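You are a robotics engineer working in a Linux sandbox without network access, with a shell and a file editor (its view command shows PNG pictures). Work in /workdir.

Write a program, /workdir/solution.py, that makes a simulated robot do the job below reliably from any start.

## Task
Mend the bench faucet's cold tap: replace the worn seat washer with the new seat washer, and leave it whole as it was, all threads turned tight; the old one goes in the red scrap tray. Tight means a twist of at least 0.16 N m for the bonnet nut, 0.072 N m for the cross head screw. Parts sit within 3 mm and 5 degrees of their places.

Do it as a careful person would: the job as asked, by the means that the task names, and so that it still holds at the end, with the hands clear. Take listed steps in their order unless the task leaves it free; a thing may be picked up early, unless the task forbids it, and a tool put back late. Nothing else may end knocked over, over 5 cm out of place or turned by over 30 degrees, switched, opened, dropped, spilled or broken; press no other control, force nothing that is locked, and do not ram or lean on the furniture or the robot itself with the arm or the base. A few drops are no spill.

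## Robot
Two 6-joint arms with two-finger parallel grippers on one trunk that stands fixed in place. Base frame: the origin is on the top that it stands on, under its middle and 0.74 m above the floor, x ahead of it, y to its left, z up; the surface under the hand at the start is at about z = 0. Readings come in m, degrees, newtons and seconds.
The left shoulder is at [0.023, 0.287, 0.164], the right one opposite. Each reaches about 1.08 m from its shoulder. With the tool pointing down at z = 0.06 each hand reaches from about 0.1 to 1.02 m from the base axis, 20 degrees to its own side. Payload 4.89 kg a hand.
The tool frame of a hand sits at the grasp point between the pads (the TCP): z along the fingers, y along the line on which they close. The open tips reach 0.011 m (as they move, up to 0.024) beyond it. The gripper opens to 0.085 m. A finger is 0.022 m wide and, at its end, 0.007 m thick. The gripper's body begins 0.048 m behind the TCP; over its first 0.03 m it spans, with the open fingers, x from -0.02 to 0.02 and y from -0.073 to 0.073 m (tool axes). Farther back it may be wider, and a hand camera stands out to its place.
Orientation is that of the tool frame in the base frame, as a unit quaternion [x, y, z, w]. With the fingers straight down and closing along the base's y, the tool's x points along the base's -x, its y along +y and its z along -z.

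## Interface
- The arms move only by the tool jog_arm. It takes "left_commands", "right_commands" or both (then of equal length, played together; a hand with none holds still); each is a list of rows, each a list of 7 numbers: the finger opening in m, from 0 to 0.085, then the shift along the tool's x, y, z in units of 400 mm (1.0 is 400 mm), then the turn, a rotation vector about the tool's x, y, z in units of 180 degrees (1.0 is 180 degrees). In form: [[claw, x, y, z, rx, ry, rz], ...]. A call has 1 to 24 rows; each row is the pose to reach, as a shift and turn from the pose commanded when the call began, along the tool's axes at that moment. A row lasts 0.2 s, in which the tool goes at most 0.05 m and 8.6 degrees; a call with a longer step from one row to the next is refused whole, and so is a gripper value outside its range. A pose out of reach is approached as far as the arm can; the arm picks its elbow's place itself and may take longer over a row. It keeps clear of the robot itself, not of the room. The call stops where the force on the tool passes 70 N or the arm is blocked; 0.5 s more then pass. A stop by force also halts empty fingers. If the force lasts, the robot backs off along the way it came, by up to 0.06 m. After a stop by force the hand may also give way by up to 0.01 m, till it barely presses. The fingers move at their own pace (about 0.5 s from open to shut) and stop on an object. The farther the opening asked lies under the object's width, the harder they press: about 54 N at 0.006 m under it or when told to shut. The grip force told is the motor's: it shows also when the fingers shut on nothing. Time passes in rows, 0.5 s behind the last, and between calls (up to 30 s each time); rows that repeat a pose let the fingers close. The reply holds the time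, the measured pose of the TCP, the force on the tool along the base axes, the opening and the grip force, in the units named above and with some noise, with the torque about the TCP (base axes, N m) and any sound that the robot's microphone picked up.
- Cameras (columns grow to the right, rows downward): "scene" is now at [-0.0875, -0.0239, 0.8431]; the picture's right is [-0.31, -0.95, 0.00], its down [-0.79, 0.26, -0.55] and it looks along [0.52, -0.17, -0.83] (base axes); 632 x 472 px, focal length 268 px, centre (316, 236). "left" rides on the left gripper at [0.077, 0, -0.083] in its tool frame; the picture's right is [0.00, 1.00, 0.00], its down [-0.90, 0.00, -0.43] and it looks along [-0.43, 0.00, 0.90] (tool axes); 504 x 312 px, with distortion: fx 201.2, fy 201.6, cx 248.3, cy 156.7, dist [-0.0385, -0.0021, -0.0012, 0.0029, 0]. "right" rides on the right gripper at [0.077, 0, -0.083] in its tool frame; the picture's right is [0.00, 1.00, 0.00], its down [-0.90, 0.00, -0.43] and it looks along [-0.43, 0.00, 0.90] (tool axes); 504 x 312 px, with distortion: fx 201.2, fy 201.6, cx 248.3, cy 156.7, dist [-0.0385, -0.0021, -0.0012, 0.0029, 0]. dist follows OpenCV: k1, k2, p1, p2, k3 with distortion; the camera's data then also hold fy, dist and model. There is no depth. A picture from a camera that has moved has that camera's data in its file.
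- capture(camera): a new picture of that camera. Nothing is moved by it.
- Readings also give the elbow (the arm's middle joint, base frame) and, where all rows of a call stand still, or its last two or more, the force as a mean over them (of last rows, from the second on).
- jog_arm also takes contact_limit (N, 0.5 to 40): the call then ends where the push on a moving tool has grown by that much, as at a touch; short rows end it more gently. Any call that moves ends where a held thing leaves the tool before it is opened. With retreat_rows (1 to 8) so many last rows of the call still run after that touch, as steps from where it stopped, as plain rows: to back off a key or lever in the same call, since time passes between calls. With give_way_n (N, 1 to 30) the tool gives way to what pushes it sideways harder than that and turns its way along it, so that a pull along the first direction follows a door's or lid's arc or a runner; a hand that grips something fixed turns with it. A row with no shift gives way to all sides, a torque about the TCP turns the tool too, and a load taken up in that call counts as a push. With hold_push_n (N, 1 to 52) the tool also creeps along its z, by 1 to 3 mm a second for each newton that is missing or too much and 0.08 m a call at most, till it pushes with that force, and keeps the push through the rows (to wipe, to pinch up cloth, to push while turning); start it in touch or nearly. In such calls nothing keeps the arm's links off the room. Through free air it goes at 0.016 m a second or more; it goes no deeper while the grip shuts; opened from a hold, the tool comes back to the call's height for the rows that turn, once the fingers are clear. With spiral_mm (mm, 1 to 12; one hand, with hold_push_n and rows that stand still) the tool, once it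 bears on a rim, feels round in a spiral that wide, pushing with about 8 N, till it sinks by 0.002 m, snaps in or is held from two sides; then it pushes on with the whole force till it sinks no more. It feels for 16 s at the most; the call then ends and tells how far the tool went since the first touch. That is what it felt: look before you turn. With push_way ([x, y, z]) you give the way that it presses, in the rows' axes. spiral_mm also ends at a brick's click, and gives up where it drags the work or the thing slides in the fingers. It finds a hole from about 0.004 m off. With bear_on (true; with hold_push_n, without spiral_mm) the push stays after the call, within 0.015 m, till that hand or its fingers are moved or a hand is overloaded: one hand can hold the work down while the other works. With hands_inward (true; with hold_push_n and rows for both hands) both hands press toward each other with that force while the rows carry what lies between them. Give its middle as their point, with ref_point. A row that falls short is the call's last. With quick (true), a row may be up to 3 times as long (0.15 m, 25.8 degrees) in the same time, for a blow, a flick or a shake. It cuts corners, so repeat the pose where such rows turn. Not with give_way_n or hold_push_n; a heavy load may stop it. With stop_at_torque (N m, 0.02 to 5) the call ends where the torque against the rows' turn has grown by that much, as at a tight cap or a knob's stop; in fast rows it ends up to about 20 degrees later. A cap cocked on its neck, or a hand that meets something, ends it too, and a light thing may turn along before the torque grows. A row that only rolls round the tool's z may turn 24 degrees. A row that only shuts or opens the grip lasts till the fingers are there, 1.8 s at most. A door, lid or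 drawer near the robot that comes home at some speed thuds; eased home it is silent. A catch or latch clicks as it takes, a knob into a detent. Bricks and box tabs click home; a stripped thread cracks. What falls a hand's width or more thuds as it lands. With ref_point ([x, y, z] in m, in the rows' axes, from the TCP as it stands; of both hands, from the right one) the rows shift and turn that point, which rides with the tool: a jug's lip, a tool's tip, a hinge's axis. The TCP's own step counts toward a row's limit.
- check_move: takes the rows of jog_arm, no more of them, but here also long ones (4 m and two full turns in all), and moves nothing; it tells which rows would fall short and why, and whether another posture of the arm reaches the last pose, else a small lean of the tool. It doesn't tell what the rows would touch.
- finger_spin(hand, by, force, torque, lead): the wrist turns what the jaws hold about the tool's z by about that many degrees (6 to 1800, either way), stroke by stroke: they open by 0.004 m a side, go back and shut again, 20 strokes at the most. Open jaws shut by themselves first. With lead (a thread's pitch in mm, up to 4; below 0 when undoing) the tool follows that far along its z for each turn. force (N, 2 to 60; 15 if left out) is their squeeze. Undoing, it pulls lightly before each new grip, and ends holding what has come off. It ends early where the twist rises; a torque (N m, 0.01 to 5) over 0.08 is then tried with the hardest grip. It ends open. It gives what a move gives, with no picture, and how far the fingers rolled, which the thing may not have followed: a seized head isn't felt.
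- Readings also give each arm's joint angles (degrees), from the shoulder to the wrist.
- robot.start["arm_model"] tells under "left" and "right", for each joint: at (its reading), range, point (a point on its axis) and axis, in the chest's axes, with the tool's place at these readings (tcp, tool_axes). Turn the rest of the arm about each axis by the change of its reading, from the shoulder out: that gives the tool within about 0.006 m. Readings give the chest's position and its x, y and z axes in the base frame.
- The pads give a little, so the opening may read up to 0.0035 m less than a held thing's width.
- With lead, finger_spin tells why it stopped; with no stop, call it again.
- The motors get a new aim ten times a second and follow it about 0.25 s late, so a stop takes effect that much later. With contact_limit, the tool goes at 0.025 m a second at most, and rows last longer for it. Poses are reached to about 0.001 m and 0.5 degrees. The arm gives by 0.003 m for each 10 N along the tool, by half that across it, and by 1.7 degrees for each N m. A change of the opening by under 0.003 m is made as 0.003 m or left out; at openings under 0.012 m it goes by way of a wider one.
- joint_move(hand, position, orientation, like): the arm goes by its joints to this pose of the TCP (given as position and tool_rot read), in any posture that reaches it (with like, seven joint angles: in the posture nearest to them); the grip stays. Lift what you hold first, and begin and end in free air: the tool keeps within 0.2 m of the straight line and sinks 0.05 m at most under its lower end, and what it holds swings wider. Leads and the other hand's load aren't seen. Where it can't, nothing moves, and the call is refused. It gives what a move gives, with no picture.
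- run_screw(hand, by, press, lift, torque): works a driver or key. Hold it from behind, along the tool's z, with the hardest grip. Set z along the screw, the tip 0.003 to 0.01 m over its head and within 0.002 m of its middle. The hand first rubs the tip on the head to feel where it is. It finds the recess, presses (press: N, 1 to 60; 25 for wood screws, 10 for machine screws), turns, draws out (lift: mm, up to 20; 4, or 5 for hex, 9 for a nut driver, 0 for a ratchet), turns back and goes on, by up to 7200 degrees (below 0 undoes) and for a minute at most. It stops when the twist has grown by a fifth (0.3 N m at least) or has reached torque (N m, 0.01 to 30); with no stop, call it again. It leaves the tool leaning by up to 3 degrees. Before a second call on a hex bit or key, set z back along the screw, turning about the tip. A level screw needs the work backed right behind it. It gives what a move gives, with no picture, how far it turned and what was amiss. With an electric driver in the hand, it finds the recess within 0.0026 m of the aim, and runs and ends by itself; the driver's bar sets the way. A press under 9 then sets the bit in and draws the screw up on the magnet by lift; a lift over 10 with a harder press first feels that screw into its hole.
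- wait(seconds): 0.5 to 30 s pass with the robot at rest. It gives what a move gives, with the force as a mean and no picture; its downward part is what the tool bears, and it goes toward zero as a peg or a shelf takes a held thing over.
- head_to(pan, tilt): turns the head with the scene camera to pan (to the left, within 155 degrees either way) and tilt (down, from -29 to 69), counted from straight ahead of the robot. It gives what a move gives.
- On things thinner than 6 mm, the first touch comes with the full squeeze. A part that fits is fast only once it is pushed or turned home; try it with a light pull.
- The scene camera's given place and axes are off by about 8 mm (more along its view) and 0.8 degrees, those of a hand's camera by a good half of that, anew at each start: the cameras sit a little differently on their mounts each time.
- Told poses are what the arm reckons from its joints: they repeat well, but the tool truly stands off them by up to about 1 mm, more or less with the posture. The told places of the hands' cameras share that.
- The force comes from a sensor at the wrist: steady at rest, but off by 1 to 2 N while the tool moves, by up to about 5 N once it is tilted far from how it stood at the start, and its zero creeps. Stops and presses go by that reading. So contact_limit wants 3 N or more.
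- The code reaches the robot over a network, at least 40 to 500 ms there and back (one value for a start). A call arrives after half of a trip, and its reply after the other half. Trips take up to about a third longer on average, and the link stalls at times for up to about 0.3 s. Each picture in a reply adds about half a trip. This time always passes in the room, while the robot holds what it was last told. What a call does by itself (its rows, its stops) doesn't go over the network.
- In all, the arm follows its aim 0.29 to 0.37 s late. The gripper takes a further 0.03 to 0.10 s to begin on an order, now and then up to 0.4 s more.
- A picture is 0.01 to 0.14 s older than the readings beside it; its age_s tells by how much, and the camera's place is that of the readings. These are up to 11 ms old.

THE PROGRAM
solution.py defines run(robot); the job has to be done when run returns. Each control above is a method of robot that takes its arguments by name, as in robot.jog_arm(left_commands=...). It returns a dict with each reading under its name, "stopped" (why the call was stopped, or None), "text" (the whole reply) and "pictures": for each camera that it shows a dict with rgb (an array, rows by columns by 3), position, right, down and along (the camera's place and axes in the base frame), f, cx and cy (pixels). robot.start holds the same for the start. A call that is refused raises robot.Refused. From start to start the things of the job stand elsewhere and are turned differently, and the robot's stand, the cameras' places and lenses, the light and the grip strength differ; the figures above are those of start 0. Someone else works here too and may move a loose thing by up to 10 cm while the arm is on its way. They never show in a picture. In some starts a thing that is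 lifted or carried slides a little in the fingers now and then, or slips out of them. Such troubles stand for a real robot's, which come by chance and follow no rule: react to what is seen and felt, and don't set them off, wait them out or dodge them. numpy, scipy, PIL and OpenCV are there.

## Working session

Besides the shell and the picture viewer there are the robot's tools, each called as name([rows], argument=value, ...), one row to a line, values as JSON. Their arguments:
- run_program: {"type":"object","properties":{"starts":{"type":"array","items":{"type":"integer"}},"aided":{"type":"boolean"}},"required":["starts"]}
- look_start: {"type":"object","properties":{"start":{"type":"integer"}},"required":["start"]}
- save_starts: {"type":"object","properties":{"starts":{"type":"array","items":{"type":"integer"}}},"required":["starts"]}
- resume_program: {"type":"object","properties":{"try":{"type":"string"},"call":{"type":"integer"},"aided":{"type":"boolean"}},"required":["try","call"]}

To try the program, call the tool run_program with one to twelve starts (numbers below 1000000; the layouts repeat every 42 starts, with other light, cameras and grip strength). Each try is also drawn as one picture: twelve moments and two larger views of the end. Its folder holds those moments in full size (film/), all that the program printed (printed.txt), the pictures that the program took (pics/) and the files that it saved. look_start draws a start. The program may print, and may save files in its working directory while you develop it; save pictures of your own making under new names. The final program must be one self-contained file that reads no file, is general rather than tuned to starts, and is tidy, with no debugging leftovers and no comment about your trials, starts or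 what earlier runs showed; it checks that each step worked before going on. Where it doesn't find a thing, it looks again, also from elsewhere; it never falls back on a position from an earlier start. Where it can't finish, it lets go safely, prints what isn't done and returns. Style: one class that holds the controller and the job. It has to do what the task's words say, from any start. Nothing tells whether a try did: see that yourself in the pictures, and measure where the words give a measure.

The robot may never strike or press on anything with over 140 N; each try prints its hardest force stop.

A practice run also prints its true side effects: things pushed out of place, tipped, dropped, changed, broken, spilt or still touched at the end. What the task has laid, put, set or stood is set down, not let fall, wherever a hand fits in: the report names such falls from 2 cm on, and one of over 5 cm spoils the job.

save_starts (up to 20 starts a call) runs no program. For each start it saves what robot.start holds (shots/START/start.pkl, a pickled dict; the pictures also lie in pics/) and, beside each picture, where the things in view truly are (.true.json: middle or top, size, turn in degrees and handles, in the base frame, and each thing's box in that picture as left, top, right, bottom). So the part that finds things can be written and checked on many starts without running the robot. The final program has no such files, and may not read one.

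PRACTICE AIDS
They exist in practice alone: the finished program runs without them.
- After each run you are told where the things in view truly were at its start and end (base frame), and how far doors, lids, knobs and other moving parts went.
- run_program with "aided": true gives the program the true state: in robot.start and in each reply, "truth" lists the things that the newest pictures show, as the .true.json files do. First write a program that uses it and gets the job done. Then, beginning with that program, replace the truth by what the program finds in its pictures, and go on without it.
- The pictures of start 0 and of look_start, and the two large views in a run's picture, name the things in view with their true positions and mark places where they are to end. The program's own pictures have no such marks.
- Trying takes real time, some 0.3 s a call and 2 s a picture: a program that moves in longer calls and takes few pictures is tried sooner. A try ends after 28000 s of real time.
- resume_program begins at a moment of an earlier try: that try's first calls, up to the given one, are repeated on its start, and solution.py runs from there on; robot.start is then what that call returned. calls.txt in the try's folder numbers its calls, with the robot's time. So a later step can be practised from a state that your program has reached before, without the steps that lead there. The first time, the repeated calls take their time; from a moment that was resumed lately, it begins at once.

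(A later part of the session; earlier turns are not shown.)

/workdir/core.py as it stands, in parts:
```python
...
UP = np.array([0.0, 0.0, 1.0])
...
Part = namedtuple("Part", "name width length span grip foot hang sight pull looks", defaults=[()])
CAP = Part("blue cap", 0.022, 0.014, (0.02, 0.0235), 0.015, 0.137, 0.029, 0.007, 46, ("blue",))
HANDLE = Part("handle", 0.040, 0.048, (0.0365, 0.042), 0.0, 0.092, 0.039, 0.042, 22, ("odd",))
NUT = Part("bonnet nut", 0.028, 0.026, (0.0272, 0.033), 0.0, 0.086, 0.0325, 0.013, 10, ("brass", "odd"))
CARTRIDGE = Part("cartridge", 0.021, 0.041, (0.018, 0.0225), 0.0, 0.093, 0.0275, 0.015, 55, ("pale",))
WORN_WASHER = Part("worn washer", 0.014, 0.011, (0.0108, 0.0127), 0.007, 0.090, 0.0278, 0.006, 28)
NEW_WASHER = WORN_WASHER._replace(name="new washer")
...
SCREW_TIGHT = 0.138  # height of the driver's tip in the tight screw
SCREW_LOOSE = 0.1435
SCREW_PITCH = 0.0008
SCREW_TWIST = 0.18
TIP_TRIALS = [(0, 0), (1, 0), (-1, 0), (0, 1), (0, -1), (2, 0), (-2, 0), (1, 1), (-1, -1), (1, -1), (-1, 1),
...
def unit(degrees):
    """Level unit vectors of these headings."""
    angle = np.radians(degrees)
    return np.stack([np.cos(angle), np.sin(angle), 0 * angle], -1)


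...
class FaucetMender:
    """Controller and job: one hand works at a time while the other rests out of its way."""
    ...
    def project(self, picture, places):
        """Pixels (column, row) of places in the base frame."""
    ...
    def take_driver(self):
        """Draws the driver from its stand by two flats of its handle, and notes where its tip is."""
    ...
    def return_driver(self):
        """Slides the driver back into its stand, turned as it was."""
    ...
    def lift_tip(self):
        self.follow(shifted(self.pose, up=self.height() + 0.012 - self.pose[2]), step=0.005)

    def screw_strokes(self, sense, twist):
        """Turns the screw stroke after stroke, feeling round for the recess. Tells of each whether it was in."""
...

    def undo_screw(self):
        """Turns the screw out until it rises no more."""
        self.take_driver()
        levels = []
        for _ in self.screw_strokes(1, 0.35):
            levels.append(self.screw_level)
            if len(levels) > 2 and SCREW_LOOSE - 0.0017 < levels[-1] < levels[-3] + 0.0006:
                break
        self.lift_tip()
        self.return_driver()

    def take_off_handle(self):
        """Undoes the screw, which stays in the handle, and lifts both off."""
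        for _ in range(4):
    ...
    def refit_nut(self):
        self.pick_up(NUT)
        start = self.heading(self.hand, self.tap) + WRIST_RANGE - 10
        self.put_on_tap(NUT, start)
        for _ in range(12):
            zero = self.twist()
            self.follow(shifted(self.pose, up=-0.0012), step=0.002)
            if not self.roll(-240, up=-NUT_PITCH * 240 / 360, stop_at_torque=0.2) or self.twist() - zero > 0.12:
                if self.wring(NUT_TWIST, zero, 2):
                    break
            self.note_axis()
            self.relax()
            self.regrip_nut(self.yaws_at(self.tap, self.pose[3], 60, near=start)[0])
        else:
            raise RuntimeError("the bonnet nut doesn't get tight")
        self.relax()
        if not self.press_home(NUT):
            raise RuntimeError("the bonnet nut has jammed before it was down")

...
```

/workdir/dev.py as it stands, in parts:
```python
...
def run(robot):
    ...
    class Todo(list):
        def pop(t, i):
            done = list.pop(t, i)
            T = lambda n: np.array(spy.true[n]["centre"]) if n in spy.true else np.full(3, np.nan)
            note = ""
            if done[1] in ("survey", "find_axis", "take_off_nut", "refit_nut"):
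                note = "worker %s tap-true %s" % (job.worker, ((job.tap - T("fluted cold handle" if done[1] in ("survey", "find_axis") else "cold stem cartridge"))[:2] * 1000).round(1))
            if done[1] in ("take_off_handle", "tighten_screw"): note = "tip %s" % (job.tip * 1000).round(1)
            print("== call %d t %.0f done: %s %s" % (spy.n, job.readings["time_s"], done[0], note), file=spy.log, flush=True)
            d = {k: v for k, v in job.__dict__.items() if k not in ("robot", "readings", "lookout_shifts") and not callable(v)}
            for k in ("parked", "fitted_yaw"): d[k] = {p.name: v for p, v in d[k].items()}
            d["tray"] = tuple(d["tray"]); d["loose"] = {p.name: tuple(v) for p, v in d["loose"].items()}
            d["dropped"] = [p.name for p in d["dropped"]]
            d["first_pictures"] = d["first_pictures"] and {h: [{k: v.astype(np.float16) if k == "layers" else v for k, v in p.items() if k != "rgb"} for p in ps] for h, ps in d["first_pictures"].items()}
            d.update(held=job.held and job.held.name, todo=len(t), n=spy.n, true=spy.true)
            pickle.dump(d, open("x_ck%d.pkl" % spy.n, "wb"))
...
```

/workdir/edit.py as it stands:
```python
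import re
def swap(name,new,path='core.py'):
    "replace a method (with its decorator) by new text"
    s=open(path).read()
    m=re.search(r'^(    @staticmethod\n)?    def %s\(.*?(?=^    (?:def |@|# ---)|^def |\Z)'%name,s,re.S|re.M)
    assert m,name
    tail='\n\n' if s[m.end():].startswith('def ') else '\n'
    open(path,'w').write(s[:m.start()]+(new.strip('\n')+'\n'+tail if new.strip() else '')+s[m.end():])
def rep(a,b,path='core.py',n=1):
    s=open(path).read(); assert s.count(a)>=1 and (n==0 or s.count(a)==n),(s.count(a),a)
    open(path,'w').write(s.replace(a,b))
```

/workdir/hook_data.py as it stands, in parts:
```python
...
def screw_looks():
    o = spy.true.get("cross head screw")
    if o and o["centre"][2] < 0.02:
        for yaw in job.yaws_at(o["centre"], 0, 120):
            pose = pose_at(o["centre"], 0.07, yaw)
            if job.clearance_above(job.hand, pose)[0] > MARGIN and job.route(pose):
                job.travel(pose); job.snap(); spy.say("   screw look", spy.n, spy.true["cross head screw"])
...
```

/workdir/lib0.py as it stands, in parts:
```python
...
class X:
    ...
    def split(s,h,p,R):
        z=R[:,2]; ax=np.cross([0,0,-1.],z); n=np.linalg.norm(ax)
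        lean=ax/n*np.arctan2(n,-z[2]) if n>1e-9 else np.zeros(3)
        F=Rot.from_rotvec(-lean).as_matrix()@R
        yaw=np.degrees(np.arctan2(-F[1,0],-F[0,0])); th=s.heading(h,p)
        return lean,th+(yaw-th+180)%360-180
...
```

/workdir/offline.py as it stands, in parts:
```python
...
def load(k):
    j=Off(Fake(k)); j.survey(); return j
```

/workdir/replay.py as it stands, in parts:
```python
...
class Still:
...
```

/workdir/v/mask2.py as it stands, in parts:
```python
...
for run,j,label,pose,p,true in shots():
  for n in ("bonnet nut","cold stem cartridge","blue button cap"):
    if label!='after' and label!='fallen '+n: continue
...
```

```bash
cd /workdir && sed -i 's/if self.wring(NUT_TWIST, zero, 2):/if self.wring(NUT_TWIST, zero, 1):/' core.py && for f in $(grep -l "held thing left" runs/*/x_log.txt); do n=$(grep -n "held thing left" $f | head -1 | cut -d: -f1); echo "== $f"; awk -v n=$n 'NR>=n-1 && NR<=n+6' $f | grep -vE "^ *[0-9]+ capture" | cut -c1-175 | head -6; done 2>&1 | head -120; echo; grep -l "whole again" runs/*/printed.txt | wc -l; ls -d runs/* | wc -l
```

```text
== runs/031_start30/x_log.txt
 37   60.4 r   210.0   -33.0  213.4   -0.2  15.1 F  -0.8   0.1   0.2 Tz  0.00 g  7.4  0N move<travel<set_down<shift_washer<take_washer<lay_washer_rea thud STOP
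   !! 37 stopped in row 3 (right hand): the held thing left the tool; the commanded pose is now the measured one
   ~moved 37 new seat washer [0.153, 0.061, 0.191] -> [0.025, 0.134, 0.007] yaw 43.0 114.0 tilt 90
 38   62.1 r   210.1   -32.9  213.4   -0.2  15.1 F  -1.1  -0.1  -0.1 Tz  0.00 g 19.5  0N set_fingers<let_go_safely  
   ~moved 38 new seat washer [0.025, 0.134, 0.007] -> [0.019, 0.147, 0.007] yaw 114.0 -66.0 tilt 90
 39   63.2 r   210.1   -32.9  213.4   -0.2  15.1 F  -0.8  -0.1   0.1 Tz  0.00 g 19.5  0N feel<let_go_safely  
== runs/034_start29/x_log.txt
223  521.6 l   380.2  -239.8  223.7  -63.8   0.2 F  -1.0   0.4  -0.4 Tz  0.00 g  0.0 31N move<travel<set_down<park<take_off_handle thud STOP
   !! 223 stopped in row 5 (left hand): the held thing left the tool; the commanded pose is now the measured one
   ~moved 223 fluted cold handle [0.29, -0.107, 0.209] -> [0.42, -0.167, 0.022] yaw -64.0 125.0 tilt 88
224  523.6 l   380.3  -239.8  223.6  -63.9  -0.1 F  -0.6   0.6  -0.2 Tz  0.00 g 12.1  0N set_fingers<let_go_safely  
   ~moved 224 fluted cold handle [0.42, -0.167, 0.022] -> [0.496, -0.15, 0.02] yaw 125.0 -6.0 tilt 90
225  525.0 l   380.3  -239.8  223.6  -63.9  -0.1 F  -0.6   0.6  -0.1 Tz  0.02 g 12.1  0N feel<let_go_safely  
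== runs/043_start54/x_log.txt
282  525.4 l   310.2  -130.2   62.7  -61.7   0.1 F   0.4  -0.7   0.1 Tz  0.02 g  0.0 30N move<travel<set_down<park<take_off thud STOP
   !! 282 stopped in row 5 (left hand): the held thing left the tool; the commanded pose is now the measured one
283  527.1 l   310.2  -130.0   62.6  -61.7   0.1 F   0.4  -0.6  -0.1 Tz  0.01 g 12.0  0N set_fingers<let_go_safely  
284  531.6 l   309.8  -129.8  138.4  -61.7   0.1 F  -0.7  -1.2  -0.4 Tz  0.00 g 12.0  0N feel<let_go_safely  
285  536.1 l   310.1  -130.1  210.5  -61.7   0.1 F  -0.2  -0.6  -0.5 Tz -0.02 g 12.0  0N feel<let_go_safely  
== runs/046_start31/x_log.txt
218  451.2 l   251.2     5.1  183.1 -130.1   0.1 F  -0.1   0.0  -0.8 Tz  0.02 g  0.0 34N feel<pull_free<take_off_handle  STOP
   !! 218 stopped in row 12 (left hand): the held thing left the tool; the commanded pose is now the measured one
   ~held 218 fluted cold handle [ 0.4 -1.1 67.1] tilt 0 (SLID)
== call 218 t 451 done: undo the screw and take off the handle tip [  2.5   0.3 108.8]
219  453.0 l   250.9     5.4  223.2 -130.1   0.2 F   0.1  -0.7  -0.7 Tz  0.01 g  0.0 33N move<rise<retrieve  
220  454.4 l   251.3     5.1  209.9 -130.1   0.2 F   0.4  -0.1  -0.5 Tz  0.02 g  0.0 33N move<travel<hover_over_tap<grip_at_tap<retrieve  
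== runs/046_start35/x_log.txt
246  521.6 l   312.5    95.6  145.6   85.2  -0.2 F  -0.2  -0.3  -0.2 Tz  0.01 g  8.8 40N feel<pull_free<take_off_nut  STOP
   !! 246 stopped in row 7 (left hand): the held thing left the tool; the commanded pose is now the measured one
== call 246 t 522 done: take off the bonnet nut worker left tap-true [nan nan]
247  523.5 l   313.2    95.4  186.0   85.2  -0.2 F  -0.1   0.5  -1.0 Tz -0.01 g  8.8 41N move<rise<retrieve pop 
248  524.9 l   312.4    96.3  209.5   85.2  -0.2 F  -0.9  -0.1  -1.5 Tz -0.01 g  8.8 41N move<travel<hover_over_tap<grip_at_tap<retrieve  
249  526.9 l   312.4    96.3  209.4   85.2  -0.2 F  -0.7  -0.3  -0.8 Tz -0.01 g 42.9  0N set_fingers<open_for<grip_at_tap<retrieve  
== runs/048_start29/x_log.txt
258  546.5 l   293.0  -103.0  252.5   63.8  -0.1 F   0.1   0.0  -0.4 Tz  0.01 g  0.0 23N roll<screw_stroke<screw_strokes<take_off_handle  STOP
   !! 258 stopped in row 24 (left hand): the held thing left the tool; the commanded pose is now the measured one
   ~moved 258 short cross screwdriver [0.29, -0.107, 0.212] -> [0.282, -0.122, 0.209] yaw 34.0 107.0 tilt 14
259  548.6 l   293.2  -103.0  252.3   63.8  -0.1 F   0.2  -0.1   0.1 Tz  0.01 g 12.1  0N set_fingers<let_go_safely  
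260  550.1 l   293.2  -103.0  252.3   63.8  -0.1 F   0.2   0.1  -0.2 Tz  0.00 g 12.1  0N feel<let_go_safely  
== runs/048_start40/x_log.txt
219  438.1 l   409.4    60.1  223.8  -79.8  -0.2 F   0.8  -0.4   0.7 Tz -0.01 g  0.0 36N move<travel<set_down<park<take_off_handle thud STOP
   !! 219 stopped in row 5 (left hand): the held thing left the tool; the commanded pose is now the measured one
   ~moved 219 fluted cold handle [0.281, -0.032, 0.209] -> [0.4, 0.023, 0.023] yaw -79.0 -88.0 tilt 98
== call 219 t 438 done: undo the screw and take off the handle tip [  1.9   0.2 111.1]
220  440.2 l   409.7    60.2  223.8  -79.8  -0.2 F   0.8  -0.6   0.5 Tz  0.00 g 55.1  0N set_fingers<open_for<retrieve  
   ~moved 220 fluted cold handle [0.4, 0.023, 0.023] -> [0.385, 0.021, 0.02] yaw -88.0 -85.0 tilt 90
== runs/048_start66/x_log.txt
323  599.0 r   343.0  -225.5  248.0   60.4  -0.5 F   0.1  -0.4  -0.4 Tz  0.01 g  0.0 28N roll<screw_stroke<screw_strokes<take_off_handle  STOP
   !! 323 stopped in row 10 (right hand): the held thing left the tool; the commanded pose is now the measured one
   ~moved 323 short cross screwdriver [0.345, -0.223, 0.212] -> [0.323, -0.231, 0.209] yaw -82.0 -15.0 tilt 16
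324  600.6 r   342.8  -225.3  247.9   60.4  -0.5 F  -0.1   0.3  -0.3 Tz  0.00 g 12.1  0N set_fingers<let_go_safely  
   ~moved 324 short cross screwdriver [0.323, -0.231, 0.209] -> [0.31, -0.228, 0.204] yaw -15.0 -25.0 tilt 28
325  601.7 r   343.0  -225.3  248.0   60.4  -0.4 F  -0.2   0.3  -0.1 Tz  0.01 g 12.1  0N feel<let_go_safely  
== runs/051_start75/x_log.txt
362  623.8 l   306.5    91.0  212.3  -70.0   0.2 F  -0.2   0.0   0.5 Tz -0.02 g  6.3  0N move<travel<hover_over_tap<lower_onto_tap<put_on_tap<refit thud STOP
   !! 362 stopped in row 10 (left hand): the held thing left the tool; the commanded pose is now the measured one
363  625.4 l   306.4    90.9  212.2  -69.9   0.2 F  -0.6   0.1   0.4 Tz -0.02 g 29.7  0N set_fingers<open_for<retrieve  
364  626.9 l   306.4    90.9  252.8  -69.9   0.2 F  -0.1   0.0  -0.2 Tz -0.04 g 29.7  0N move<rise<retrieve  
366  628.5 l   334.6    91.6  209.3  -89.0   0.1 F  -0.1  -0.3   0.4 Tz -0.01 g 29.7  0N move<travel<hover_over_tap<grip_at_tap<take_off<retrieve  
367  630.0 l   334.5    91.6  209.3  -89.0   0.1 F   0.0  -0.5   0.6 Tz -0.01 g 29.7  0N set_fingers<open_for<grip_at_tap<take_off<retrieve  
== runs/051_start79/x_log.txt
 80  121.2 r   263.6   229.0  212.9   39.9  -0.5 F  -0.4  -0.4  -0.1 Tz  0.01 g  7.3  0N move<travel<set_down<shift_loose<take_loose<lay_ready thud STOP
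   !! 80 stopped in row 6 (right hand): the held thing left the tool; the commanded pose is now the measured one
== call 80 t 121 done: lay the new washer ready 
 81  123.2 r   263.7   229.1  213.0   39.9  -0.5 F  -0.2  -0.1  -0.5 Tz  0.00 g 29.1  0N set_fingers<open_for<retrieve  
 82  124.8 r   263.7   228.8  252.8   39.9  -0.5 F  -0.3   0.5  -0.1 Tz  0.01 g 29.1  0N move<rise<retrieve  
 85  129.1 r   339.8  -250.6  399.0   -0.0  12.1 F  -0.8   1.2   0.4 Tz  0.05 g 29.1  0N move<travel<look_out<search<search_part<retrieve  

62
211
```

```bash
cd /workdir && for f in runs/048_start29 runs/048_start66; do echo "== $f"; awk '/take_driver/{p=1} p' $f/x_log.txt | grep -E "N roll<screw_stroke<|N screw_stroke|~held|gauge_tip.*STOP|!!" | cut -c1-140 | tail -42; done
```

```text
== runs/048_start29
   ~held 178 short cross screwdriver [ 2.7  0.1 38.4] tilt 2 
   ~held 183 short cross screwdriver [ 3.3  0.1 41.7] tilt 2 (SLID)
187  332.7 l   280.4  -118.1  250.5 -206.3   0.1 F   0.2   0.0   0.6 Tz  0.01 g 25.9 42N feel<touch_down<gauge_tip<screw_strokes<take_off_ha
190  337.9 l   286.1  -105.2  248.7 -205.8  -0.2 F  -0.8   2.0   7.8 Tz  0.01 g 25.9 42N screw_stroke<screw_strokes<take_off_handle  
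191  343.6 l   292.6  -103.0  248.3   64.1  -0.1 F   0.1   1.0   5.4 Tz -0.02 g 25.9 42N roll<screw_stroke<screw_strokes<take_off_handle  
196  356.7 l   285.7  -105.4  248.4 -205.9  -0.0 F  -0.4   1.1   5.1 Tz  0.02 g 25.9 42N screw_stroke<screw_strokes<take_off_handle  
197  360.7 l   292.8  -112.5  248.5  -65.3   0.1 F  -1.4   1.1   4.7 Tz -0.03 g 25.9 43N roll<screw_stroke<screw_strokes<take_off_handle  
198  364.3 l   292.7  -103.0  249.1   64.1   0.0 F   0.2   0.0   4.6 Tz -0.02 g 25.9 42N roll<screw_stroke<screw_strokes<take_off_handle  
205  380.8 l   285.7  -105.2  249.0 -205.9   0.1 F  -0.2   1.3   5.4 Tz  0.02 g 25.9 42N screw_stroke<screw_strokes<take_off_handle  
206  384.7 l   292.1  -112.5  249.3  -71.2  -0.1 F  -0.5   2.3   5.7 Tz -0.02 g 25.9 42N roll<screw_stroke<screw_strokes<take_off_handle  
207  388.6 l   292.5  -102.9  249.6   64.0   0.0 F  -0.2   0.9   4.8 Tz -0.03 g 25.9 41N roll<screw_stroke<screw_strokes<take_off_handle  
212  401.8 l   285.7  -105.4  250.6 -205.8   0.2 F  -0.8   1.7   7.1 Tz  0.01 g 25.9 41N screw_stroke<screw_strokes<take_off_handle  
213  405.7 l   291.8  -112.7  249.9  -71.2   0.2 F  -1.7   1.1   5.6 Tz -0.02 g 25.9 42N roll<screw_stroke<screw_strokes<take_off_handle  
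214  409.6 l   292.6  -103.0  250.2   64.1   0.0 F   0.1  -0.1   4.5 Tz -0.01 g 25.9 42N roll<screw_stroke<screw_strokes<take_off_handle  
219  423.0 l   285.8  -105.3  249.9 -206.0   0.0 F  -0.7   1.0   4.7 Tz  0.02 g 25.9 42N screw_stroke<screw_strokes<take_off_handle  
220  426.9 l   292.3  -112.7  250.4  -71.0   0.2 F  -0.7   0.2   4.9 Tz -0.01 g 25.9 42N roll<screw_stroke<screw_strokes<take_off_handle  
221  430.7 l   292.4  -103.0  250.8   63.9   0.0 F  -0.4   0.4   4.4 Tz  0.01 g 25.9 42N roll<screw_stroke<screw_strokes<take_off_handle  
226  443.7 l   285.9  -105.8  250.8 -206.2  -0.1 F  -0.3   0.6   5.2 Tz  0.00 g 25.9 42N screw_stroke<screw_strokes<take_off_handle  
227  447.7 l   292.7  -112.4  251.1  -65.3   0.1 F  -0.7   0.4   5.3 Tz  0.00 g 25.9 42N roll<screw_stroke<screw_strokes<take_off_handle  
228  451.5 l   292.3  -103.0  251.4   63.8   0.1 F   0.3  -0.4   4.7 Tz -0.01 g 25.9 42N roll<screw_stroke<screw_strokes<take_off_handle  
233  464.7 l   286.0  -105.5  251.4 -205.8   0.0 F   0.1   0.7   6.0 Tz  0.01 g 25.9 42N screw_stroke<screw_strokes<take_off_handle  
234  468.5 l   292.9  -112.3  251.6  -65.1   0.1 F  -1.7   0.4   6.0 Tz  0.01 g 25.9 42N roll<screw_stroke<screw_strokes<take_off_handle  
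235  472.1 l   292.5  -103.5  251.9   63.9  -0.1 F   0.3   0.9   4.9 Tz -0.01 g 25.9 42N roll<screw_stroke<screw_strokes<take_off_handle  
239  483.5 l   286.3  -105.7  251.8 -206.0  -0.2 F  -0.8   1.0   6.6 Tz  0.02 g 25.9 43N screw_stroke<screw_strokes<take_off_handle  
240  489.4 l   292.3  -103.8  252.5   64.0  -0.3 F   0.7   0.1   4.7 Tz  0.01 g 25.9 42N roll<screw_stroke<screw_strokes<take_off_handle  
244  500.7 l   286.1  -105.4  252.4 -205.7   0.1 F  -0.5   0.2   6.1 Tz  0.02 g 25.9 42N screw_stroke<screw_strokes<take_off_handle  
245  506.6 l   292.8  -103.5  252.5   63.8  -0.0 F  -0.1  -0.1   4.3 Tz -0.02 g 25.9 41N roll<screw_stroke<screw_strokes<take_off_handle  
   ~held 247 short cross screwdriver [ 2.6 -0.7 43.5] tilt 1 (SLID)
249  518.0 l   286.6  -105.7  254.7 -205.9   0.4 F  -0.9   0.3  11.2 Tz  0.02 g 25.9 42N screw_stroke<screw_strokes<take_off_handle  
250  523.9 l   292.6  -104.1  254.7   63.8   0.3 F  -1.6  -0.8   9.2 Tz  0.01 g 25.9 42N roll<screw_stroke<screw_strokes<take_off_handle  
254  535.8 l   280.2  -117.7  252.3 -206.0  -0.1 F  -0.3  -0.3   0.7 Tz  0.02 g 25.9 42N feel<touch_down<gauge_tip<screw_strokes<take_off_ha
257  541.2 l   287.3  -105.7  255.7 -206.0   0.2 F   0.4  -0.2   6.6 Tz  0.02 g 25.9 42N screw_stroke<screw_strokes<take_off_handle  
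258  546.5 l   293.0  -103.0  252.5   63.8  -0.1 F   0.1   0.0  -0.4 Tz  0.01 g  0.0 23N roll<screw_stroke<screw_strokes<take_off_handle  ST
   !! 258 stopped in row 24 (left hand): the held thing left the tool; the commanded pose is now the measured one
== runs/048_start66
221  355.8 r   339.2  -228.5  249.4 -141.3  -0.1 F  -1.1   0.2   7.6 Tz  0.02 g 26.0 45N screw_stroke<screw_strokes<take_off_handle  
222  360.5 r   339.8  -223.4  250.1  128.6  -0.1 F  -0.6  -0.1   5.9 Tz -0.01 g 26.0 44N roll<screw_stroke<screw_strokes<take_off_handle  
226  369.3 r   338.9  -228.7  250.0 -141.2   0.0 F  -1.3   0.9   6.8 Tz  0.04 g 26.0 44N screw_stroke<screw_strokes<take_off_handle  
227  373.9 r   339.8  -223.2  250.6  128.6   0.0 F   0.4   1.3   5.4 Tz -0.01 g 26.0 45N roll<screw_stroke<screw_strokes<take_off_handle  
231  382.5 r   338.8  -228.3  250.9 -141.3  -0.1 F  -1.0  -0.1   6.2 Tz  0.02 g 26.0 44N screw_stroke<screw_strokes<take_off_handle  
232  386.9 r   339.3  -222.9  251.3  128.4   0.1 F  -1.9   0.1   5.6 Tz  0.00 g 26.0 45N roll<screw_stroke<screw_strokes<take_off_handle  
236  395.9 r   338.9  -228.4  251.3 -141.6  -0.1 F  -0.9   0.0   7.2 Tz  0.03 g 26.0 45N screw_stroke<screw_strokes<take_off_handle  
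237  400.8 r   339.9  -223.3  252.0  128.3   0.0 F  -1.2  -0.3   5.5 Tz  0.02 g 26.0 45N roll<screw_stroke<screw_strokes<take_off_handle  
241  409.4 r   338.7  -228.2  251.8 -141.5  -0.1 F  -1.5  -0.3   6.0 Tz  0.02 g 26.0 45N screw_stroke<screw_strokes<take_off_handle  
242  413.8 r   340.0  -223.4  252.1  128.4   0.0 F  -1.5  -0.9   3.3 Tz  0.01 g 26.0 45N roll<screw_stroke<screw_strokes<take_off_handle  
246  422.4 r   339.3  -228.2  252.8 -141.4  -0.1 F  -2.3  -0.2   8.4 Tz  0.03 g 26.0 45N screw_stroke<screw_strokes<take_off_handle  
247  426.8 r   339.7  -223.0  250.6  127.7  -0.2 F  -2.2   0.8   0.7 Tz -0.66 g 27.9 45N roll<screw_stroke<screw_strokes<take_off_handle  
   ~held 247 short cross screwdriver [ 6.1  0.4 38.6] tilt 1 (SLID)
254  439.0 r   338.0  -229.0  250.2 -141.5   0.0 F  -0.5   0.0   3.8 Tz  0.03 g 27.9 44N screw_stroke<screw_strokes<take_off_handle  
255  444.0 r   339.2  -223.1  250.3  128.4   0.1 F   0.3   0.5   3.0 Tz  0.01 g 27.9 45N roll<screw_stroke<screw_strokes<take_off_handle  
259  453.0 r   339.3  -228.6  250.1 -141.4  -0.1 F  -0.7  -0.2   4.9 Tz  0.03 g 27.9 45N screw_stroke<screw_strokes<take_off_handle  
260  458.0 r   339.5  -223.0  250.2  128.3   0.2 F  -0.3   0.0   4.7 Tz  0.01 g 27.5 45N roll<screw_stroke<screw_strokes<take_off_handle  
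264  466.8 r   338.6  -228.2  250.1 -141.5   0.1 F  -1.1   0.0   6.6 Tz  0.02 g 27.5 44N screw_stroke<screw_strokes<take_off_handle  
265  471.5 r   340.1  -223.2  249.9  128.4  -0.3 F  -1.3   0.1   5.8 Tz  0.00 g 27.5 44N roll<screw_stroke<screw_strokes<take_off_handle  
269  480.4 r   338.8  -228.6  250.8 -141.4   0.0 F  -1.1  -0.4   7.4 Tz  0.02 g 27.5 45N screw_stroke<screw_strokes<take_off_handle  
270  485.3 r   340.3  -222.9  251.0  128.3   0.0 F  -1.8  -0.1   8.4 Tz  0.01 g 27.5 44N roll<screw_stroke<screw_strokes<take_off_handle  
274  494.1 r   338.9  -227.9  251.1 -141.5  -0.1 F  -0.5  -0.5   5.7 Tz  0.02 g 27.5 44N screw_stroke<screw_strokes<take_off_handle  
275  498.7 r   340.5  -223.0  250.9  128.3  -0.0 F  -0.7  -0.3   6.4 Tz  0.01 g 27.5 44N roll<screw_stroke<screw_strokes<take_off_handle  
281  509.4 r   339.4  -228.1  250.9 -141.6   0.0 F  -1.1  -0.4   5.8 Tz  0.04 g 27.3 45N screw_stroke<screw_strokes<take_off_handle  
282  513.9 r   340.9  -223.7  251.1  128.3  -0.2 F  -0.9   0.3   5.6 Tz  0.02 g 27.3 45N roll<screw_stroke<screw_strokes<take_off_handle  
286  522.1 r   339.7  -228.1  251.0 -141.4  -0.3 F  -0.4   0.2   6.3 Tz  0.03 g 27.3 44N screw_stroke<screw_strokes<take_off_handle  
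287  526.1 r   340.8  -223.8  251.1  128.3  -0.2 F   0.3  -0.2   5.8 Tz  0.01 g 27.3 45N roll<screw_stroke<screw_strokes<take_off_handle  
291  534.1 r   339.9  -228.1  251.0 -141.4  -0.1 F  -0.5  -0.2   5.6 Tz  0.04 g 27.3 44N screw_stroke<screw_strokes<take_off_handle  
292  538.0 r   340.9  -224.1  251.1  128.4  -0.2 F  -0.1   0.2   5.1 Tz  0.01 g 27.3 45N roll<screw_stroke<screw_strokes<take_off_handle  
296  545.8 r   340.1  -228.2  251.1 -141.4  -0.2 F   0.0  -0.1   4.8 Tz  0.02 g 26.0 45N screw_stroke<screw_strokes<take_off_handle  
297  549.4 r   340.5  -224.0  251.1  128.3  -0.1 F  -1.1   0.1   5.6 Tz  0.02 g 26.0 45N roll<screw_stroke<screw_strokes<take_off_handle  
301  557.4 r   339.5  -227.9  251.2 -141.8  -0.0 F  -0.4   0.6   6.7 Tz  0.03 g 26.0 45N screw_stroke<screw_strokes<take_off_handle  
302  561.3 r   340.7  -223.8  250.2  128.4  -0.1 F   0.1   0.3   3.5 Tz  0.02 g 26.0 45N roll<screw_stroke<screw_strokes<take_off_handle  
   ~held 304 short cross screwdriver [ 6.  -0.  41.3] tilt 3 (SLID)
306  569.2 r   340.0  -227.5  252.7 -141.5  -0.0 F  -1.5  -0.2  11.5 Tz  0.03 g 26.0 45N screw_stroke<screw_strokes<take_off_handle  
307  573.1 r   341.2  -224.4  252.7  128.5  -0.1 F  -1.9  -1.8  10.5 Tz  0.02 g 26.0 45N roll<screw_stroke<screw_strokes<take_off_handle  
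311  581.7 r   348.3  -238.0  250.4 -141.3  -0.0 F   0.1  -0.3   0.7 Tz  0.03 g 26.0 44N feel<touch_down<gauge_tip<screw_strokes<take_off_ha
314  585.7 r   338.1  -228.4  255.5 -141.4   0.0 F  -1.7  -0.2  17.9 Tz  0.03 g 26.0 44N screw_stroke<screw_strokes<take_off_handle  
318  591.6 r   346.8  -240.1  250.4 -141.4   0.1 F   0.8  -0.1   1.1 Tz  0.04 g 26.0 44N feel<touch_down<gauge_tip<screw_strokes<take_off_ha
322  596.6 r   340.2  -226.8  253.7 -141.8  -0.4 F  -3.1  -1.9  13.6 Tz  0.02 g 26.0 44N screw_stroke<screw_strokes<take_off_handle  
323  599.0 r   343.0  -225.5  248.0   60.4  -0.5 F   0.1  -0.4  -0.4 Tz  0.01 g  0.0 28N roll<screw_stroke<screw_strokes<take_off_handle  ST
   !! 323 stopped in row 10 (right hand): the held thing left the tool; the commanded pose is now the measured one
```

```bash
cd /workdir && cat > v/lv.py <<'EOF'
import glob,re,sys
for f in sorted(glob.glob(sys.argv[1]+'/x_log.txt')):
    out=[];g=None;last=None
    for l in open(f):
        p=l.split()
        if len(p)<10 or not p[0].isdigit(): continue
        if 'feel<touch_down<gauge_tip' in l and 'undo' in l or ('feel<touch_down<gauge_tip' in l and 'take_off' in l): g=float(p[5])-140
        if 'N roll<screw_stroke<' in l and ('undo' in l or 'take_off' in l):
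            yaw=float(p[6]); v=float(p[5])-g
            if last and last[0]==int(p[0])-1: out[-1]=v
            else: out.append(v)
            last=(int(p[0]),)
    print(f.split('/')[1],' '.join('%.1f'%(v-138) for v in out[:14]))
EOF
python v/lv.py 'runs/051_*'; python v/lv.py 'runs/047_*'; python v/lv.py 'runs/046_*'
```

```text
051_start73 0.1 0.6 1.3 4.9 5.5 3.0 3.4 4.0 4.3 4.4
051_start75 -0.1 0.9 1.4 1.7 2.5 3.1 3.5 4.5 4.4 4.6
051_start76 -0.2 0.6 1.2 3.9 2.4 3.2 3.8 4.3 4.2
051_start77 -0.3 0.8 1.4 1.7 2.2 3.0 3.4 4.1 4.4 4.7 4.2
051_start78 -0.2 0.6 1.3 1.9 2.5 2.9 3.6 4.4 4.4 4.1
051_start79 0.0 0.8 1.1 1.8 2.5 3.0 3.7 4.2 4.5 4.2
051_start80 -0.1 0.7 1.4 1.8 2.4 3.0 3.9 4.4 4.5
051_start81 -0.3 0.7 1.1 1.7 2.4 3.3 3.5 4.3 4.5 4.5
051_start82 -0.4 0.8 1.3 1.9 2.6 2.9 3.4 4.3 4.2 4.5
051_start83 -0.2 0.7 1.0 1.8 2.4 3.0 3.5 4.1 4.4 4.2
051_start84 -0.4 0.7 1.4 1.5 2.4 3.0 3.5 4.3 4.3 4.3
051_start85 2.2 0.6 1.3 1.9 2.8 3.1 3.5 3.9 4.5 4.4
047_start15 0.0 0.4 1.0 1.6 2.3 2.8 3.3 4.0 3.9 4.0
047_start18 -0.3 0.1 0.6 1.3 1.9 2.6 3.1 3.6 3.7 3.7 3.8 3.6 3.7 7.8
047_start22 -0.2 4.0 1.3 2.2 4.5 3.2 7.4 7.1 4.3 5.5 5.3 5.4
047_start23 -0.1 0.4 1.0 1.4 2.2 2.8 3.3 4.0 4.2 4.1
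047_start25 -0.2 0.5 1.0 1.7 2.1 2.7 3.4 4.0 4.0 4.1
047_start28 
047_start33 -0.1 0.5 1.0 1.8 2.3 2.8 3.3 4.1 4.3 4.3
047_start34 -0.2 0.5 0.9 1.6 2.1 2.6 3.4 3.7 4.0 4.0
047_start36 0.0 0.4 1.1 1.7 2.1 2.9 3.4 4.2 4.3 4.3
047_start37 -0.1 0.6 0.8 1.7 2.4 2.7 3.2 4.0 4.1 4.1
047_start39 0.0 0.4 1.1 1.6 2.1 2.9 3.5 4.0 4.1 4.1
047_start41 -0.1 0.4 0.8 1.7 2.2 2.7 3.3 3.8 4.2 4.1
046_start0 
046_start15 
046_start17 -0.1 0.7 1.0 1.6 2.2 2.6 3.4 4.0 4.0 4.2
046_start19 -0.3 0.3 1.1 1.5 1.9 2.8 3.2 3.9 3.9 3.8 4.0
046_start26 0.2 0.6 1.2 1.7 2.2 2.9 3.6 4.2 4.4 4.5
046_start29 
046_start30 
046_start31 0.1 0.8 1.3 1.8 4.1 3.2 3.7 4.5 4.3 5.9 5.9 5.8
046_start35 -0.2 0.4 3.8 1.8 2.6 3.1 3.4 4.2 4.3 4.5
046_start38 -0.4 0.1 0.8 1.3 1.8 2.4 2.9 3.8 3.8 3.7 3.9
046_start40 -0.4 0.2 0.9 1.4 2.0 2.7 3.2 3.7 7.4 7.1 4.3 4.3
046_start51 -0.1 0.6 1.0 1.7 2.1 2.8 3.5 3.8 4.0
```

```bash
cd /workdir && python - <<'EOF'
from edit import *
rep("SCREW_LOOSE = 0.1435\n","SCREW_LOOSE = 0.143\nSCREW_STROKES = 9  # strokes that it takes from tight to loose\n")
swap('undo_screw','''
    def undo_screw(self):
        """Turns the screw out until it is off its thread."""
        self.take_driver()
        levels, hits = [], 0
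        for engaged in self.screw_strokes(1, 0.35):
            levels, hits = levels + [self.screw_level], hits + engaged
            steady = len(levels) > 2 and levels[-1] < levels[-3] + 0.0006
            if levels[-1] > SCREW_LOOSE - 0.0017 and (steady or hits >= SCREW_STROKES):
                break
        self.lift_tip()
        self.return_driver()
''')
import pickle,glob,numpy as np
for f in sorted(glob.glob('runs/050_*/x_data.pkl')):
    d=pickle.load(open(f,'rb'))
    print(f,d['hand'],'tap',d['tap'].round(3),'yaw %.0f'%d['tap_yaw'],len(d['first']))
    for s in d['samples']:
        t=s['true']; key={'blue cap':'blue button cap','handle':'fluted cold handle','bonnet nut':'bonnet nut','cartridge':'cold stem cartridge','worn washer':'worn seat washer','screwdriver':'short cross screwdriver'}[s['part']]
        o=t.get(key); sc=t.get('cross head screw')
        def rel(c):
            a=np.radians(d['tap_yaw']); v=np.array(c)-d['tap']; return (round(v[0]*np.cos(a)+v[1]*np.sin(a),3),round(-v[0]*np.sin(a)+v[1]*np.cos(a),3),c[2])
        print('   ',s['part'],o and (rel(o['centre']),o.get('tilt')), ('screw',sc and (rel(sc['centre']),sc.get('tilt'))) if s['part'] in('handle','bonnet nut') else '')
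EOF
grep -h "screw" runs/034_start29/x_log.txt runs/048_start40/x_log.txt | grep "~moved" | head
```

```text
runs/050_start64/x_data.pkl right tap [ 0.315 -0.159  0.   ] yaw -52 6
    blue cap ((np.float64(0.039), np.float64(-0.119), 0.007), 180) 
    handle ((np.float64(0.335), np.float64(-0.036), 0.02), 90) ('screw', ((np.float64(-0.017), np.float64(0.182), 0.004), 77))
    bonnet nut ((np.float64(0.062), np.float64(0.028), 0.075), 0) ('screw', ((np.float64(-0.017), np.float64(0.182), 0.004), 77))
    cartridge ((np.float64(0.041), np.float64(0.114), 0.009), 103) 
    worn washer ((np.float64(0.03), np.float64(0.029), 0.068), 0) 
    screwdriver ((np.float64(0.019), np.float64(0.077), 0.015), 91) 
runs/050_start65/x_data.pkl left tap [0.303 0.017 0.   ] yaw -71 8
    blue cap ((np.float64(-0.029), np.float64(0.131), 0.007), 180) 
    handle ((np.float64(0.044), np.float64(0.027), 0.086), 0) ('screw', ((np.float64(0.037), np.float64(0.018), 0.112), 96))
    bonnet nut ((np.float64(0.025), np.float64(-0.042), 0.075), 0) ('screw', ((np.float64(0.037), np.float64(0.018), 0.112), 96))
    cartridge ((np.float64(0.076), np.float64(-0.107), 0.021), 0) 
    worn washer ((np.float64(0.008), np.float64(0.08), 0.007), 90) 
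    screwdriver ((np.float64(-0.167), np.float64(0.166), 0.013), 89) 
runs/050_start67/x_data.pkl left tap [0.282 0.001 0.   ] yaw -81 8
    blue cap ((np.float64(-0.384), np.float64(-0.215), 0.011), 90) 
    handle ((np.float64(0.002), np.float64(0.043), 0.209), 0) ('screw', ((np.float64(0.0), np.float64(-0.0), 0.133), 0))
    bonnet nut None ('screw', ((np.float64(0.0), np.float64(-0.0), 0.133), 0))
    cartridge None 
    worn washer None 
    screwdriver ((np.float64(-0.058), np.float64(0.083), 0.013), 89) 
runs/050_start68/x_data.pkl right tap [ 0.241 -0.156  0.   ] yaw -111 8
    blue cap ((np.float64(-0.021), np.float64(0.038), 0.069), 0) 
    handle ((np.float64(-0.041), np.float64(-0.021), 0.208), 0) ('screw', ((np.float64(-0.0), np.float64(0.0), 0.133), 0))
    bonnet nut ((np.float64(-0.0), np.float64(0.0), 0.099), 0) ('screw', ((np.float64(-0.0), np.float64(0.0), 0.133), 0))
    cartridge None 
    worn washer None 
    screwdriver ((np.float64(-0.371), np.float64(-0.03), 0.085), 3) 
runs/050_start69/x_data.pkl right tap [ 0.259 -0.193  0.   ] yaw -104 8
    blue cap ((np.float64(-0.072), np.float64(0.202), 0.011), 90) 
    handle ((np.float64(-0.06), np.float64(0.175), 0.02), 90) ('screw', ((np.float64(-0.242), np.float64(0.076), 0.004), 77))
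    bonnet nut ((np.float64(-0.266), np.float64(-0.305), 0.014), 90) ('screw', ((np.float64(-0.242), np.float64(0.076), 0.004), 77))
    cartridge ((np.float64(-0.014), np.float64(-0.044), 0.071), 103) 
    worn washer ((np.float64(-0.001), np.float64(-0.041), 0.069), 90) 
    screwdriver ((np.float64(-0.017), np.float64(0.107), 0.013), 89) 
runs/050_start70/x_data.pkl right tap [ 0.356 -0.195  0.   ] yaw -66 6
    blue cap ((np.float64(-0.025), np.float64(0.045), 0.019), 180) 
    handle ((np.float64(-0.091), np.float64(0.187), 0.02), 90) ('screw', ((np.float64(-0.115), np.float64(0.196), 0.004), 76))
    bonnet nut ((np.float64(-0.009), np.float64(0.095), 0.013), 180) ('screw', ((np.float64(-0.115), np.float64(0.196), 0.004), 76))
    cartridge ((np.float64(0.047), np.float64(0.079), 0.021), 0) 
    worn washer ((np.float64(0.012), np.float64(0.106), 0.007), 90) 
    screwdriver ((np.float64(0.0), np.float64(-0.001), 0.213), 2) 
runs/050_start71/x_data.pkl left tap [ 0.29  -0.108  0.   ] yaw -65 6
    blue cap ((np.float64(0.025), np.float64(-0.039), 0.069), 0) 
    handle ((np.float64(0.018), np.float64(-0.132), 0.02), 90) ('screw', ((np.float64(-0.152), np.float64(-0.133), 0.004), 77))
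    bonnet nut ((np.float64(0.113), np.float64(-0.016), 0.013), 180) ('screw', ((np.float64(-0.152), np.float64(-0.133), 0.004), 77))
    cartridge ((np.float64(-0.001), np.float64(0.209), 0.009), 103) 
    worn washer ((np.float64(-0.034), np.float64(0.085), 0.006), 0) 
    screwdriver ((np.float64(-0.253), np.float64(0.246), 0.022), 89) 
runs/050_start72/x_data.pkl right tap [ 0.338 -0.242  0.   ] yaw -90 6
    blue cap ((np.float64(0.021), np.float64(-0.172), 0.007), 0) 
    handle ((np.float64(0.001), np.float64(0.043), 0.209), 0) ('screw', ((np.float64(0.0), np.float64(0.001), 0.133), 0))
    bonnet nut None ('screw', ((np.float64(0.0), np.float64(0.001), 0.133), 0))
    cartridge ((np.float64(0.069), np.float64(0.119), 0.009), 103) 
    worn washer ((np.float64(0.054), np.float64(0.017), 0.068), 0) 
    screwdriver ((np.float64(0.001), np.float64(-0.002), 0.21), 2) 
runs/050_start73/x_data.pkl left tap [0.25  0.006 0.   ] yaw -130 6
    blue cap ((np.float64(0.044), np.float64(0.191), 0.007), 180) 
runs/050_start74/x_data.pkl left tap [0.316 0.106 0.   ] yaw -79 8
    blue cap ((np.float64(0.183), np.float64(0.159), 0.011), 90) 
    handle ((np.float64(0.035), np.float64(-0.036), 0.086), 0) ('screw', ((np.float64(0.035), np.float64(-0.036), 0.104), 0))
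    bonnet nut ((np.float64(0.12), np.float64(-0.354), 0.013), 180) ('screw', ((np.float64(0.034), np.float64(-0.037), 0.104), 0))
    cartridge ((np.float64(-0.028), np.float64(-0.114), 0.009), 103) 
    worn washer ((np.float64(-0.105), np.float64(0.029), 0.019), 90) 
    screwdriver ((np.float64(0.008), np.float64(0.091), 0.041), 117) 
```

```bash
cd /workdir && cat > v/ch0.py <<'EOF'
import pickle,sys,numpy as np,cv2
from scipy import ndimage
d=pickle.load(open('runs/050_start%s/x_data.pkl'%sys.argv[1],'rb')); k=int(sys.argv[2])
s=d['samples'][k]; print(s['part'])
rows=[]
for a,b in list(zip(d['first'],s['pictures']))[::2][:4]:
    A,B=a['layers'].astype(np.float32),b['layers'].astype(np.float32)
    def beyond(A,B):
        lo,hi=ndimage.minimum_filter(A,(3,3,1)),ndimage.maximum_filter(A,(3,3,1))
        return np.maximum(lo-B,B-hi).clip(0)
    e=(beyond(A,B)*[1.5,1.5,1]).max(2)
    m=np.clip(e*500,0,255).astype(np.uint8)
    rows.append(np.hstack([a['rgb'],b['rgb'],np.dstack([m,m,m])]))
cv2.imwrite('v/ch.png',np.vstack(rows)[...,::-1])
EOF
python v/ch0.py 69 3
```

```text
cartridge
```

View /workdir/v/ch.png

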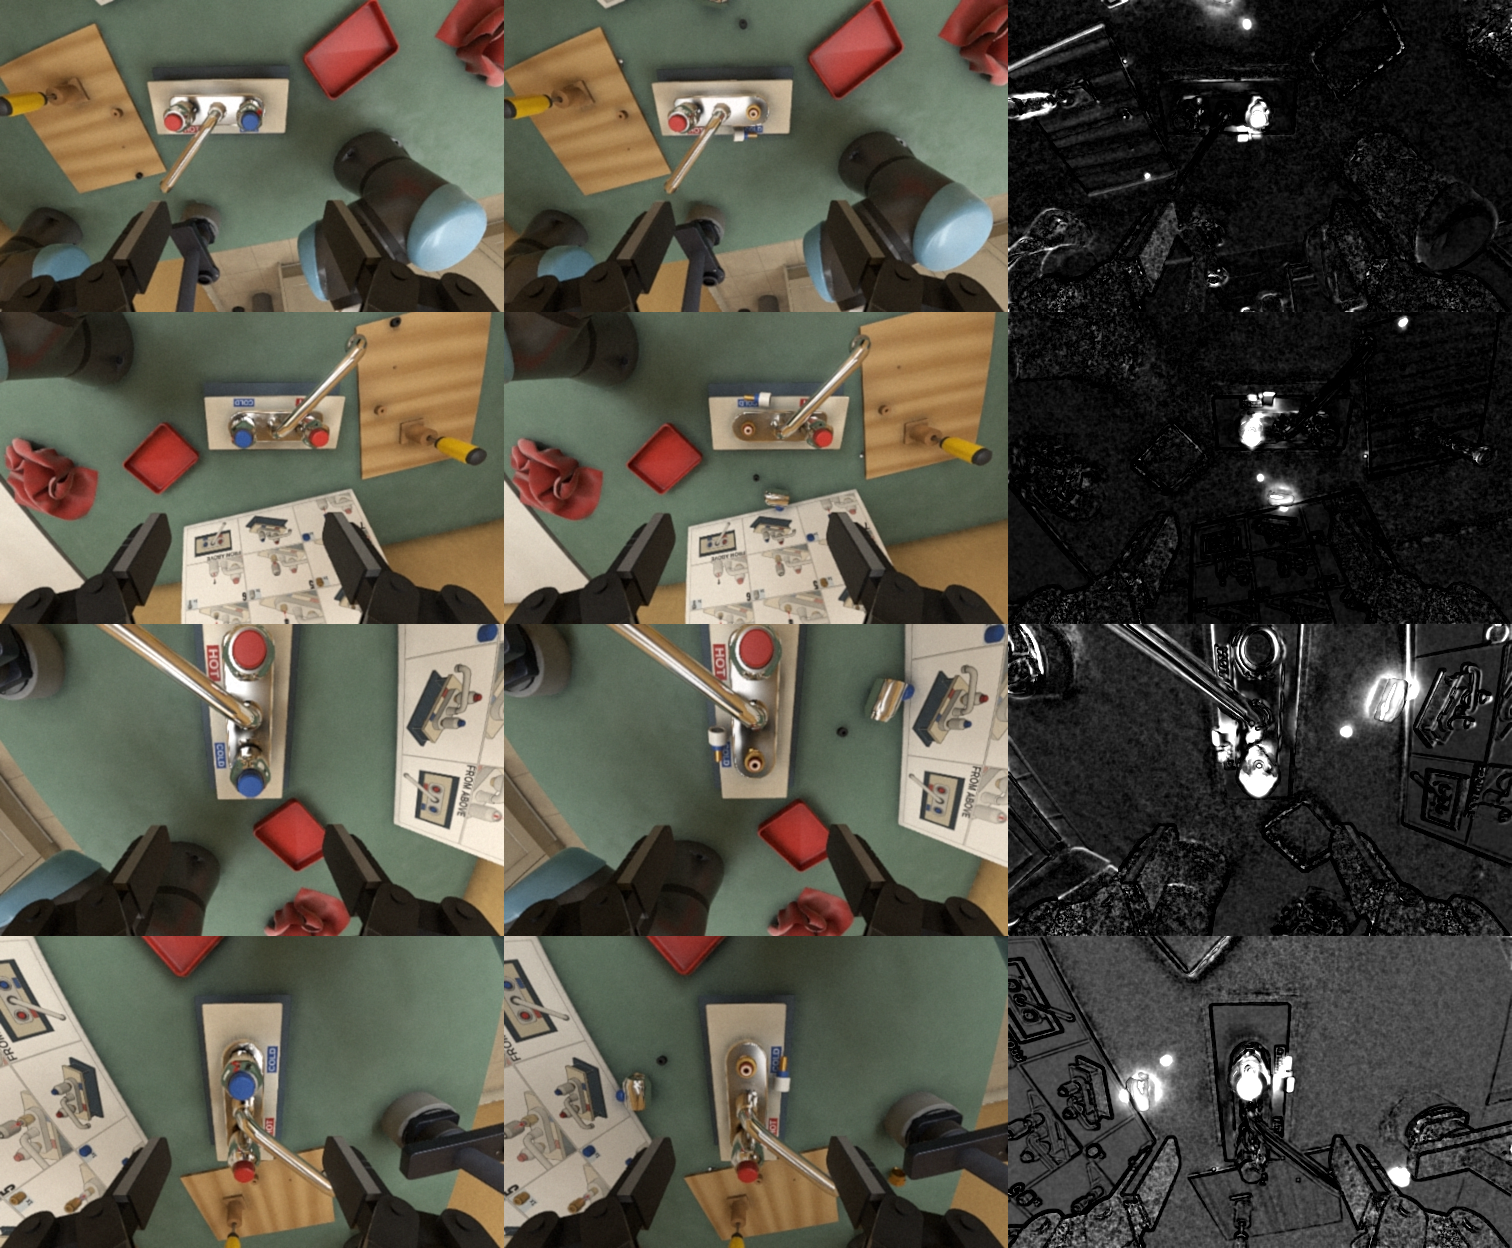

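```bash
cd /workdir && cat > v/deck.py <<'EOF'
import sys; sys.path.insert(0,'.')
from replay import *
ims=[]
for st in (69,65,74):
    d=pickle.load(open('runs/050_start%d/x_data.pkl'%st,'rb')); j=FaucetMender(Still())
    for p in d['first'][-3:-1]:
        p={**p,'error':d['error']}
        a,b=np.meshgrid(np.arange(-0.2,0.1,0.0004),np.arange(-0.08,0.08,0.0004))
        pl=d['tap']+a[...,None]*unit(d['tap_yaw'])+b[...,None]*unit(d['tap_yaw']+90)+0.062*UP
        im=cv2.remap(p['rgb'],j.project(p,pl).astype(np.float32),None,cv2.INTER_CUBIC)
        for x in np.arange(-0.2,0.1,0.02): cv2.line(im,(int((x+.2)/.0004),0),(int((x+.2)/.0004),400),(255,255,0) if abs(x)<1e-6 else (0,200,255),1)
        for y in np.arange(-0.08,0.08,0.02): cv2.line(im,(0,int((y+.08)/.0004)),(750,int((y+.08)/.0004)),(255,255,0) if abs(y)<1e-6 else (0,200,255),1)
        ims.append(im[:400,:750])
cv2.imwrite('v/deck.png',np.vstack([np.hstack(ims[i:i+2]) for i in (0,2,4)])[...,::-1])
EOF
python v/deck.py
```

```text
(no output)
```

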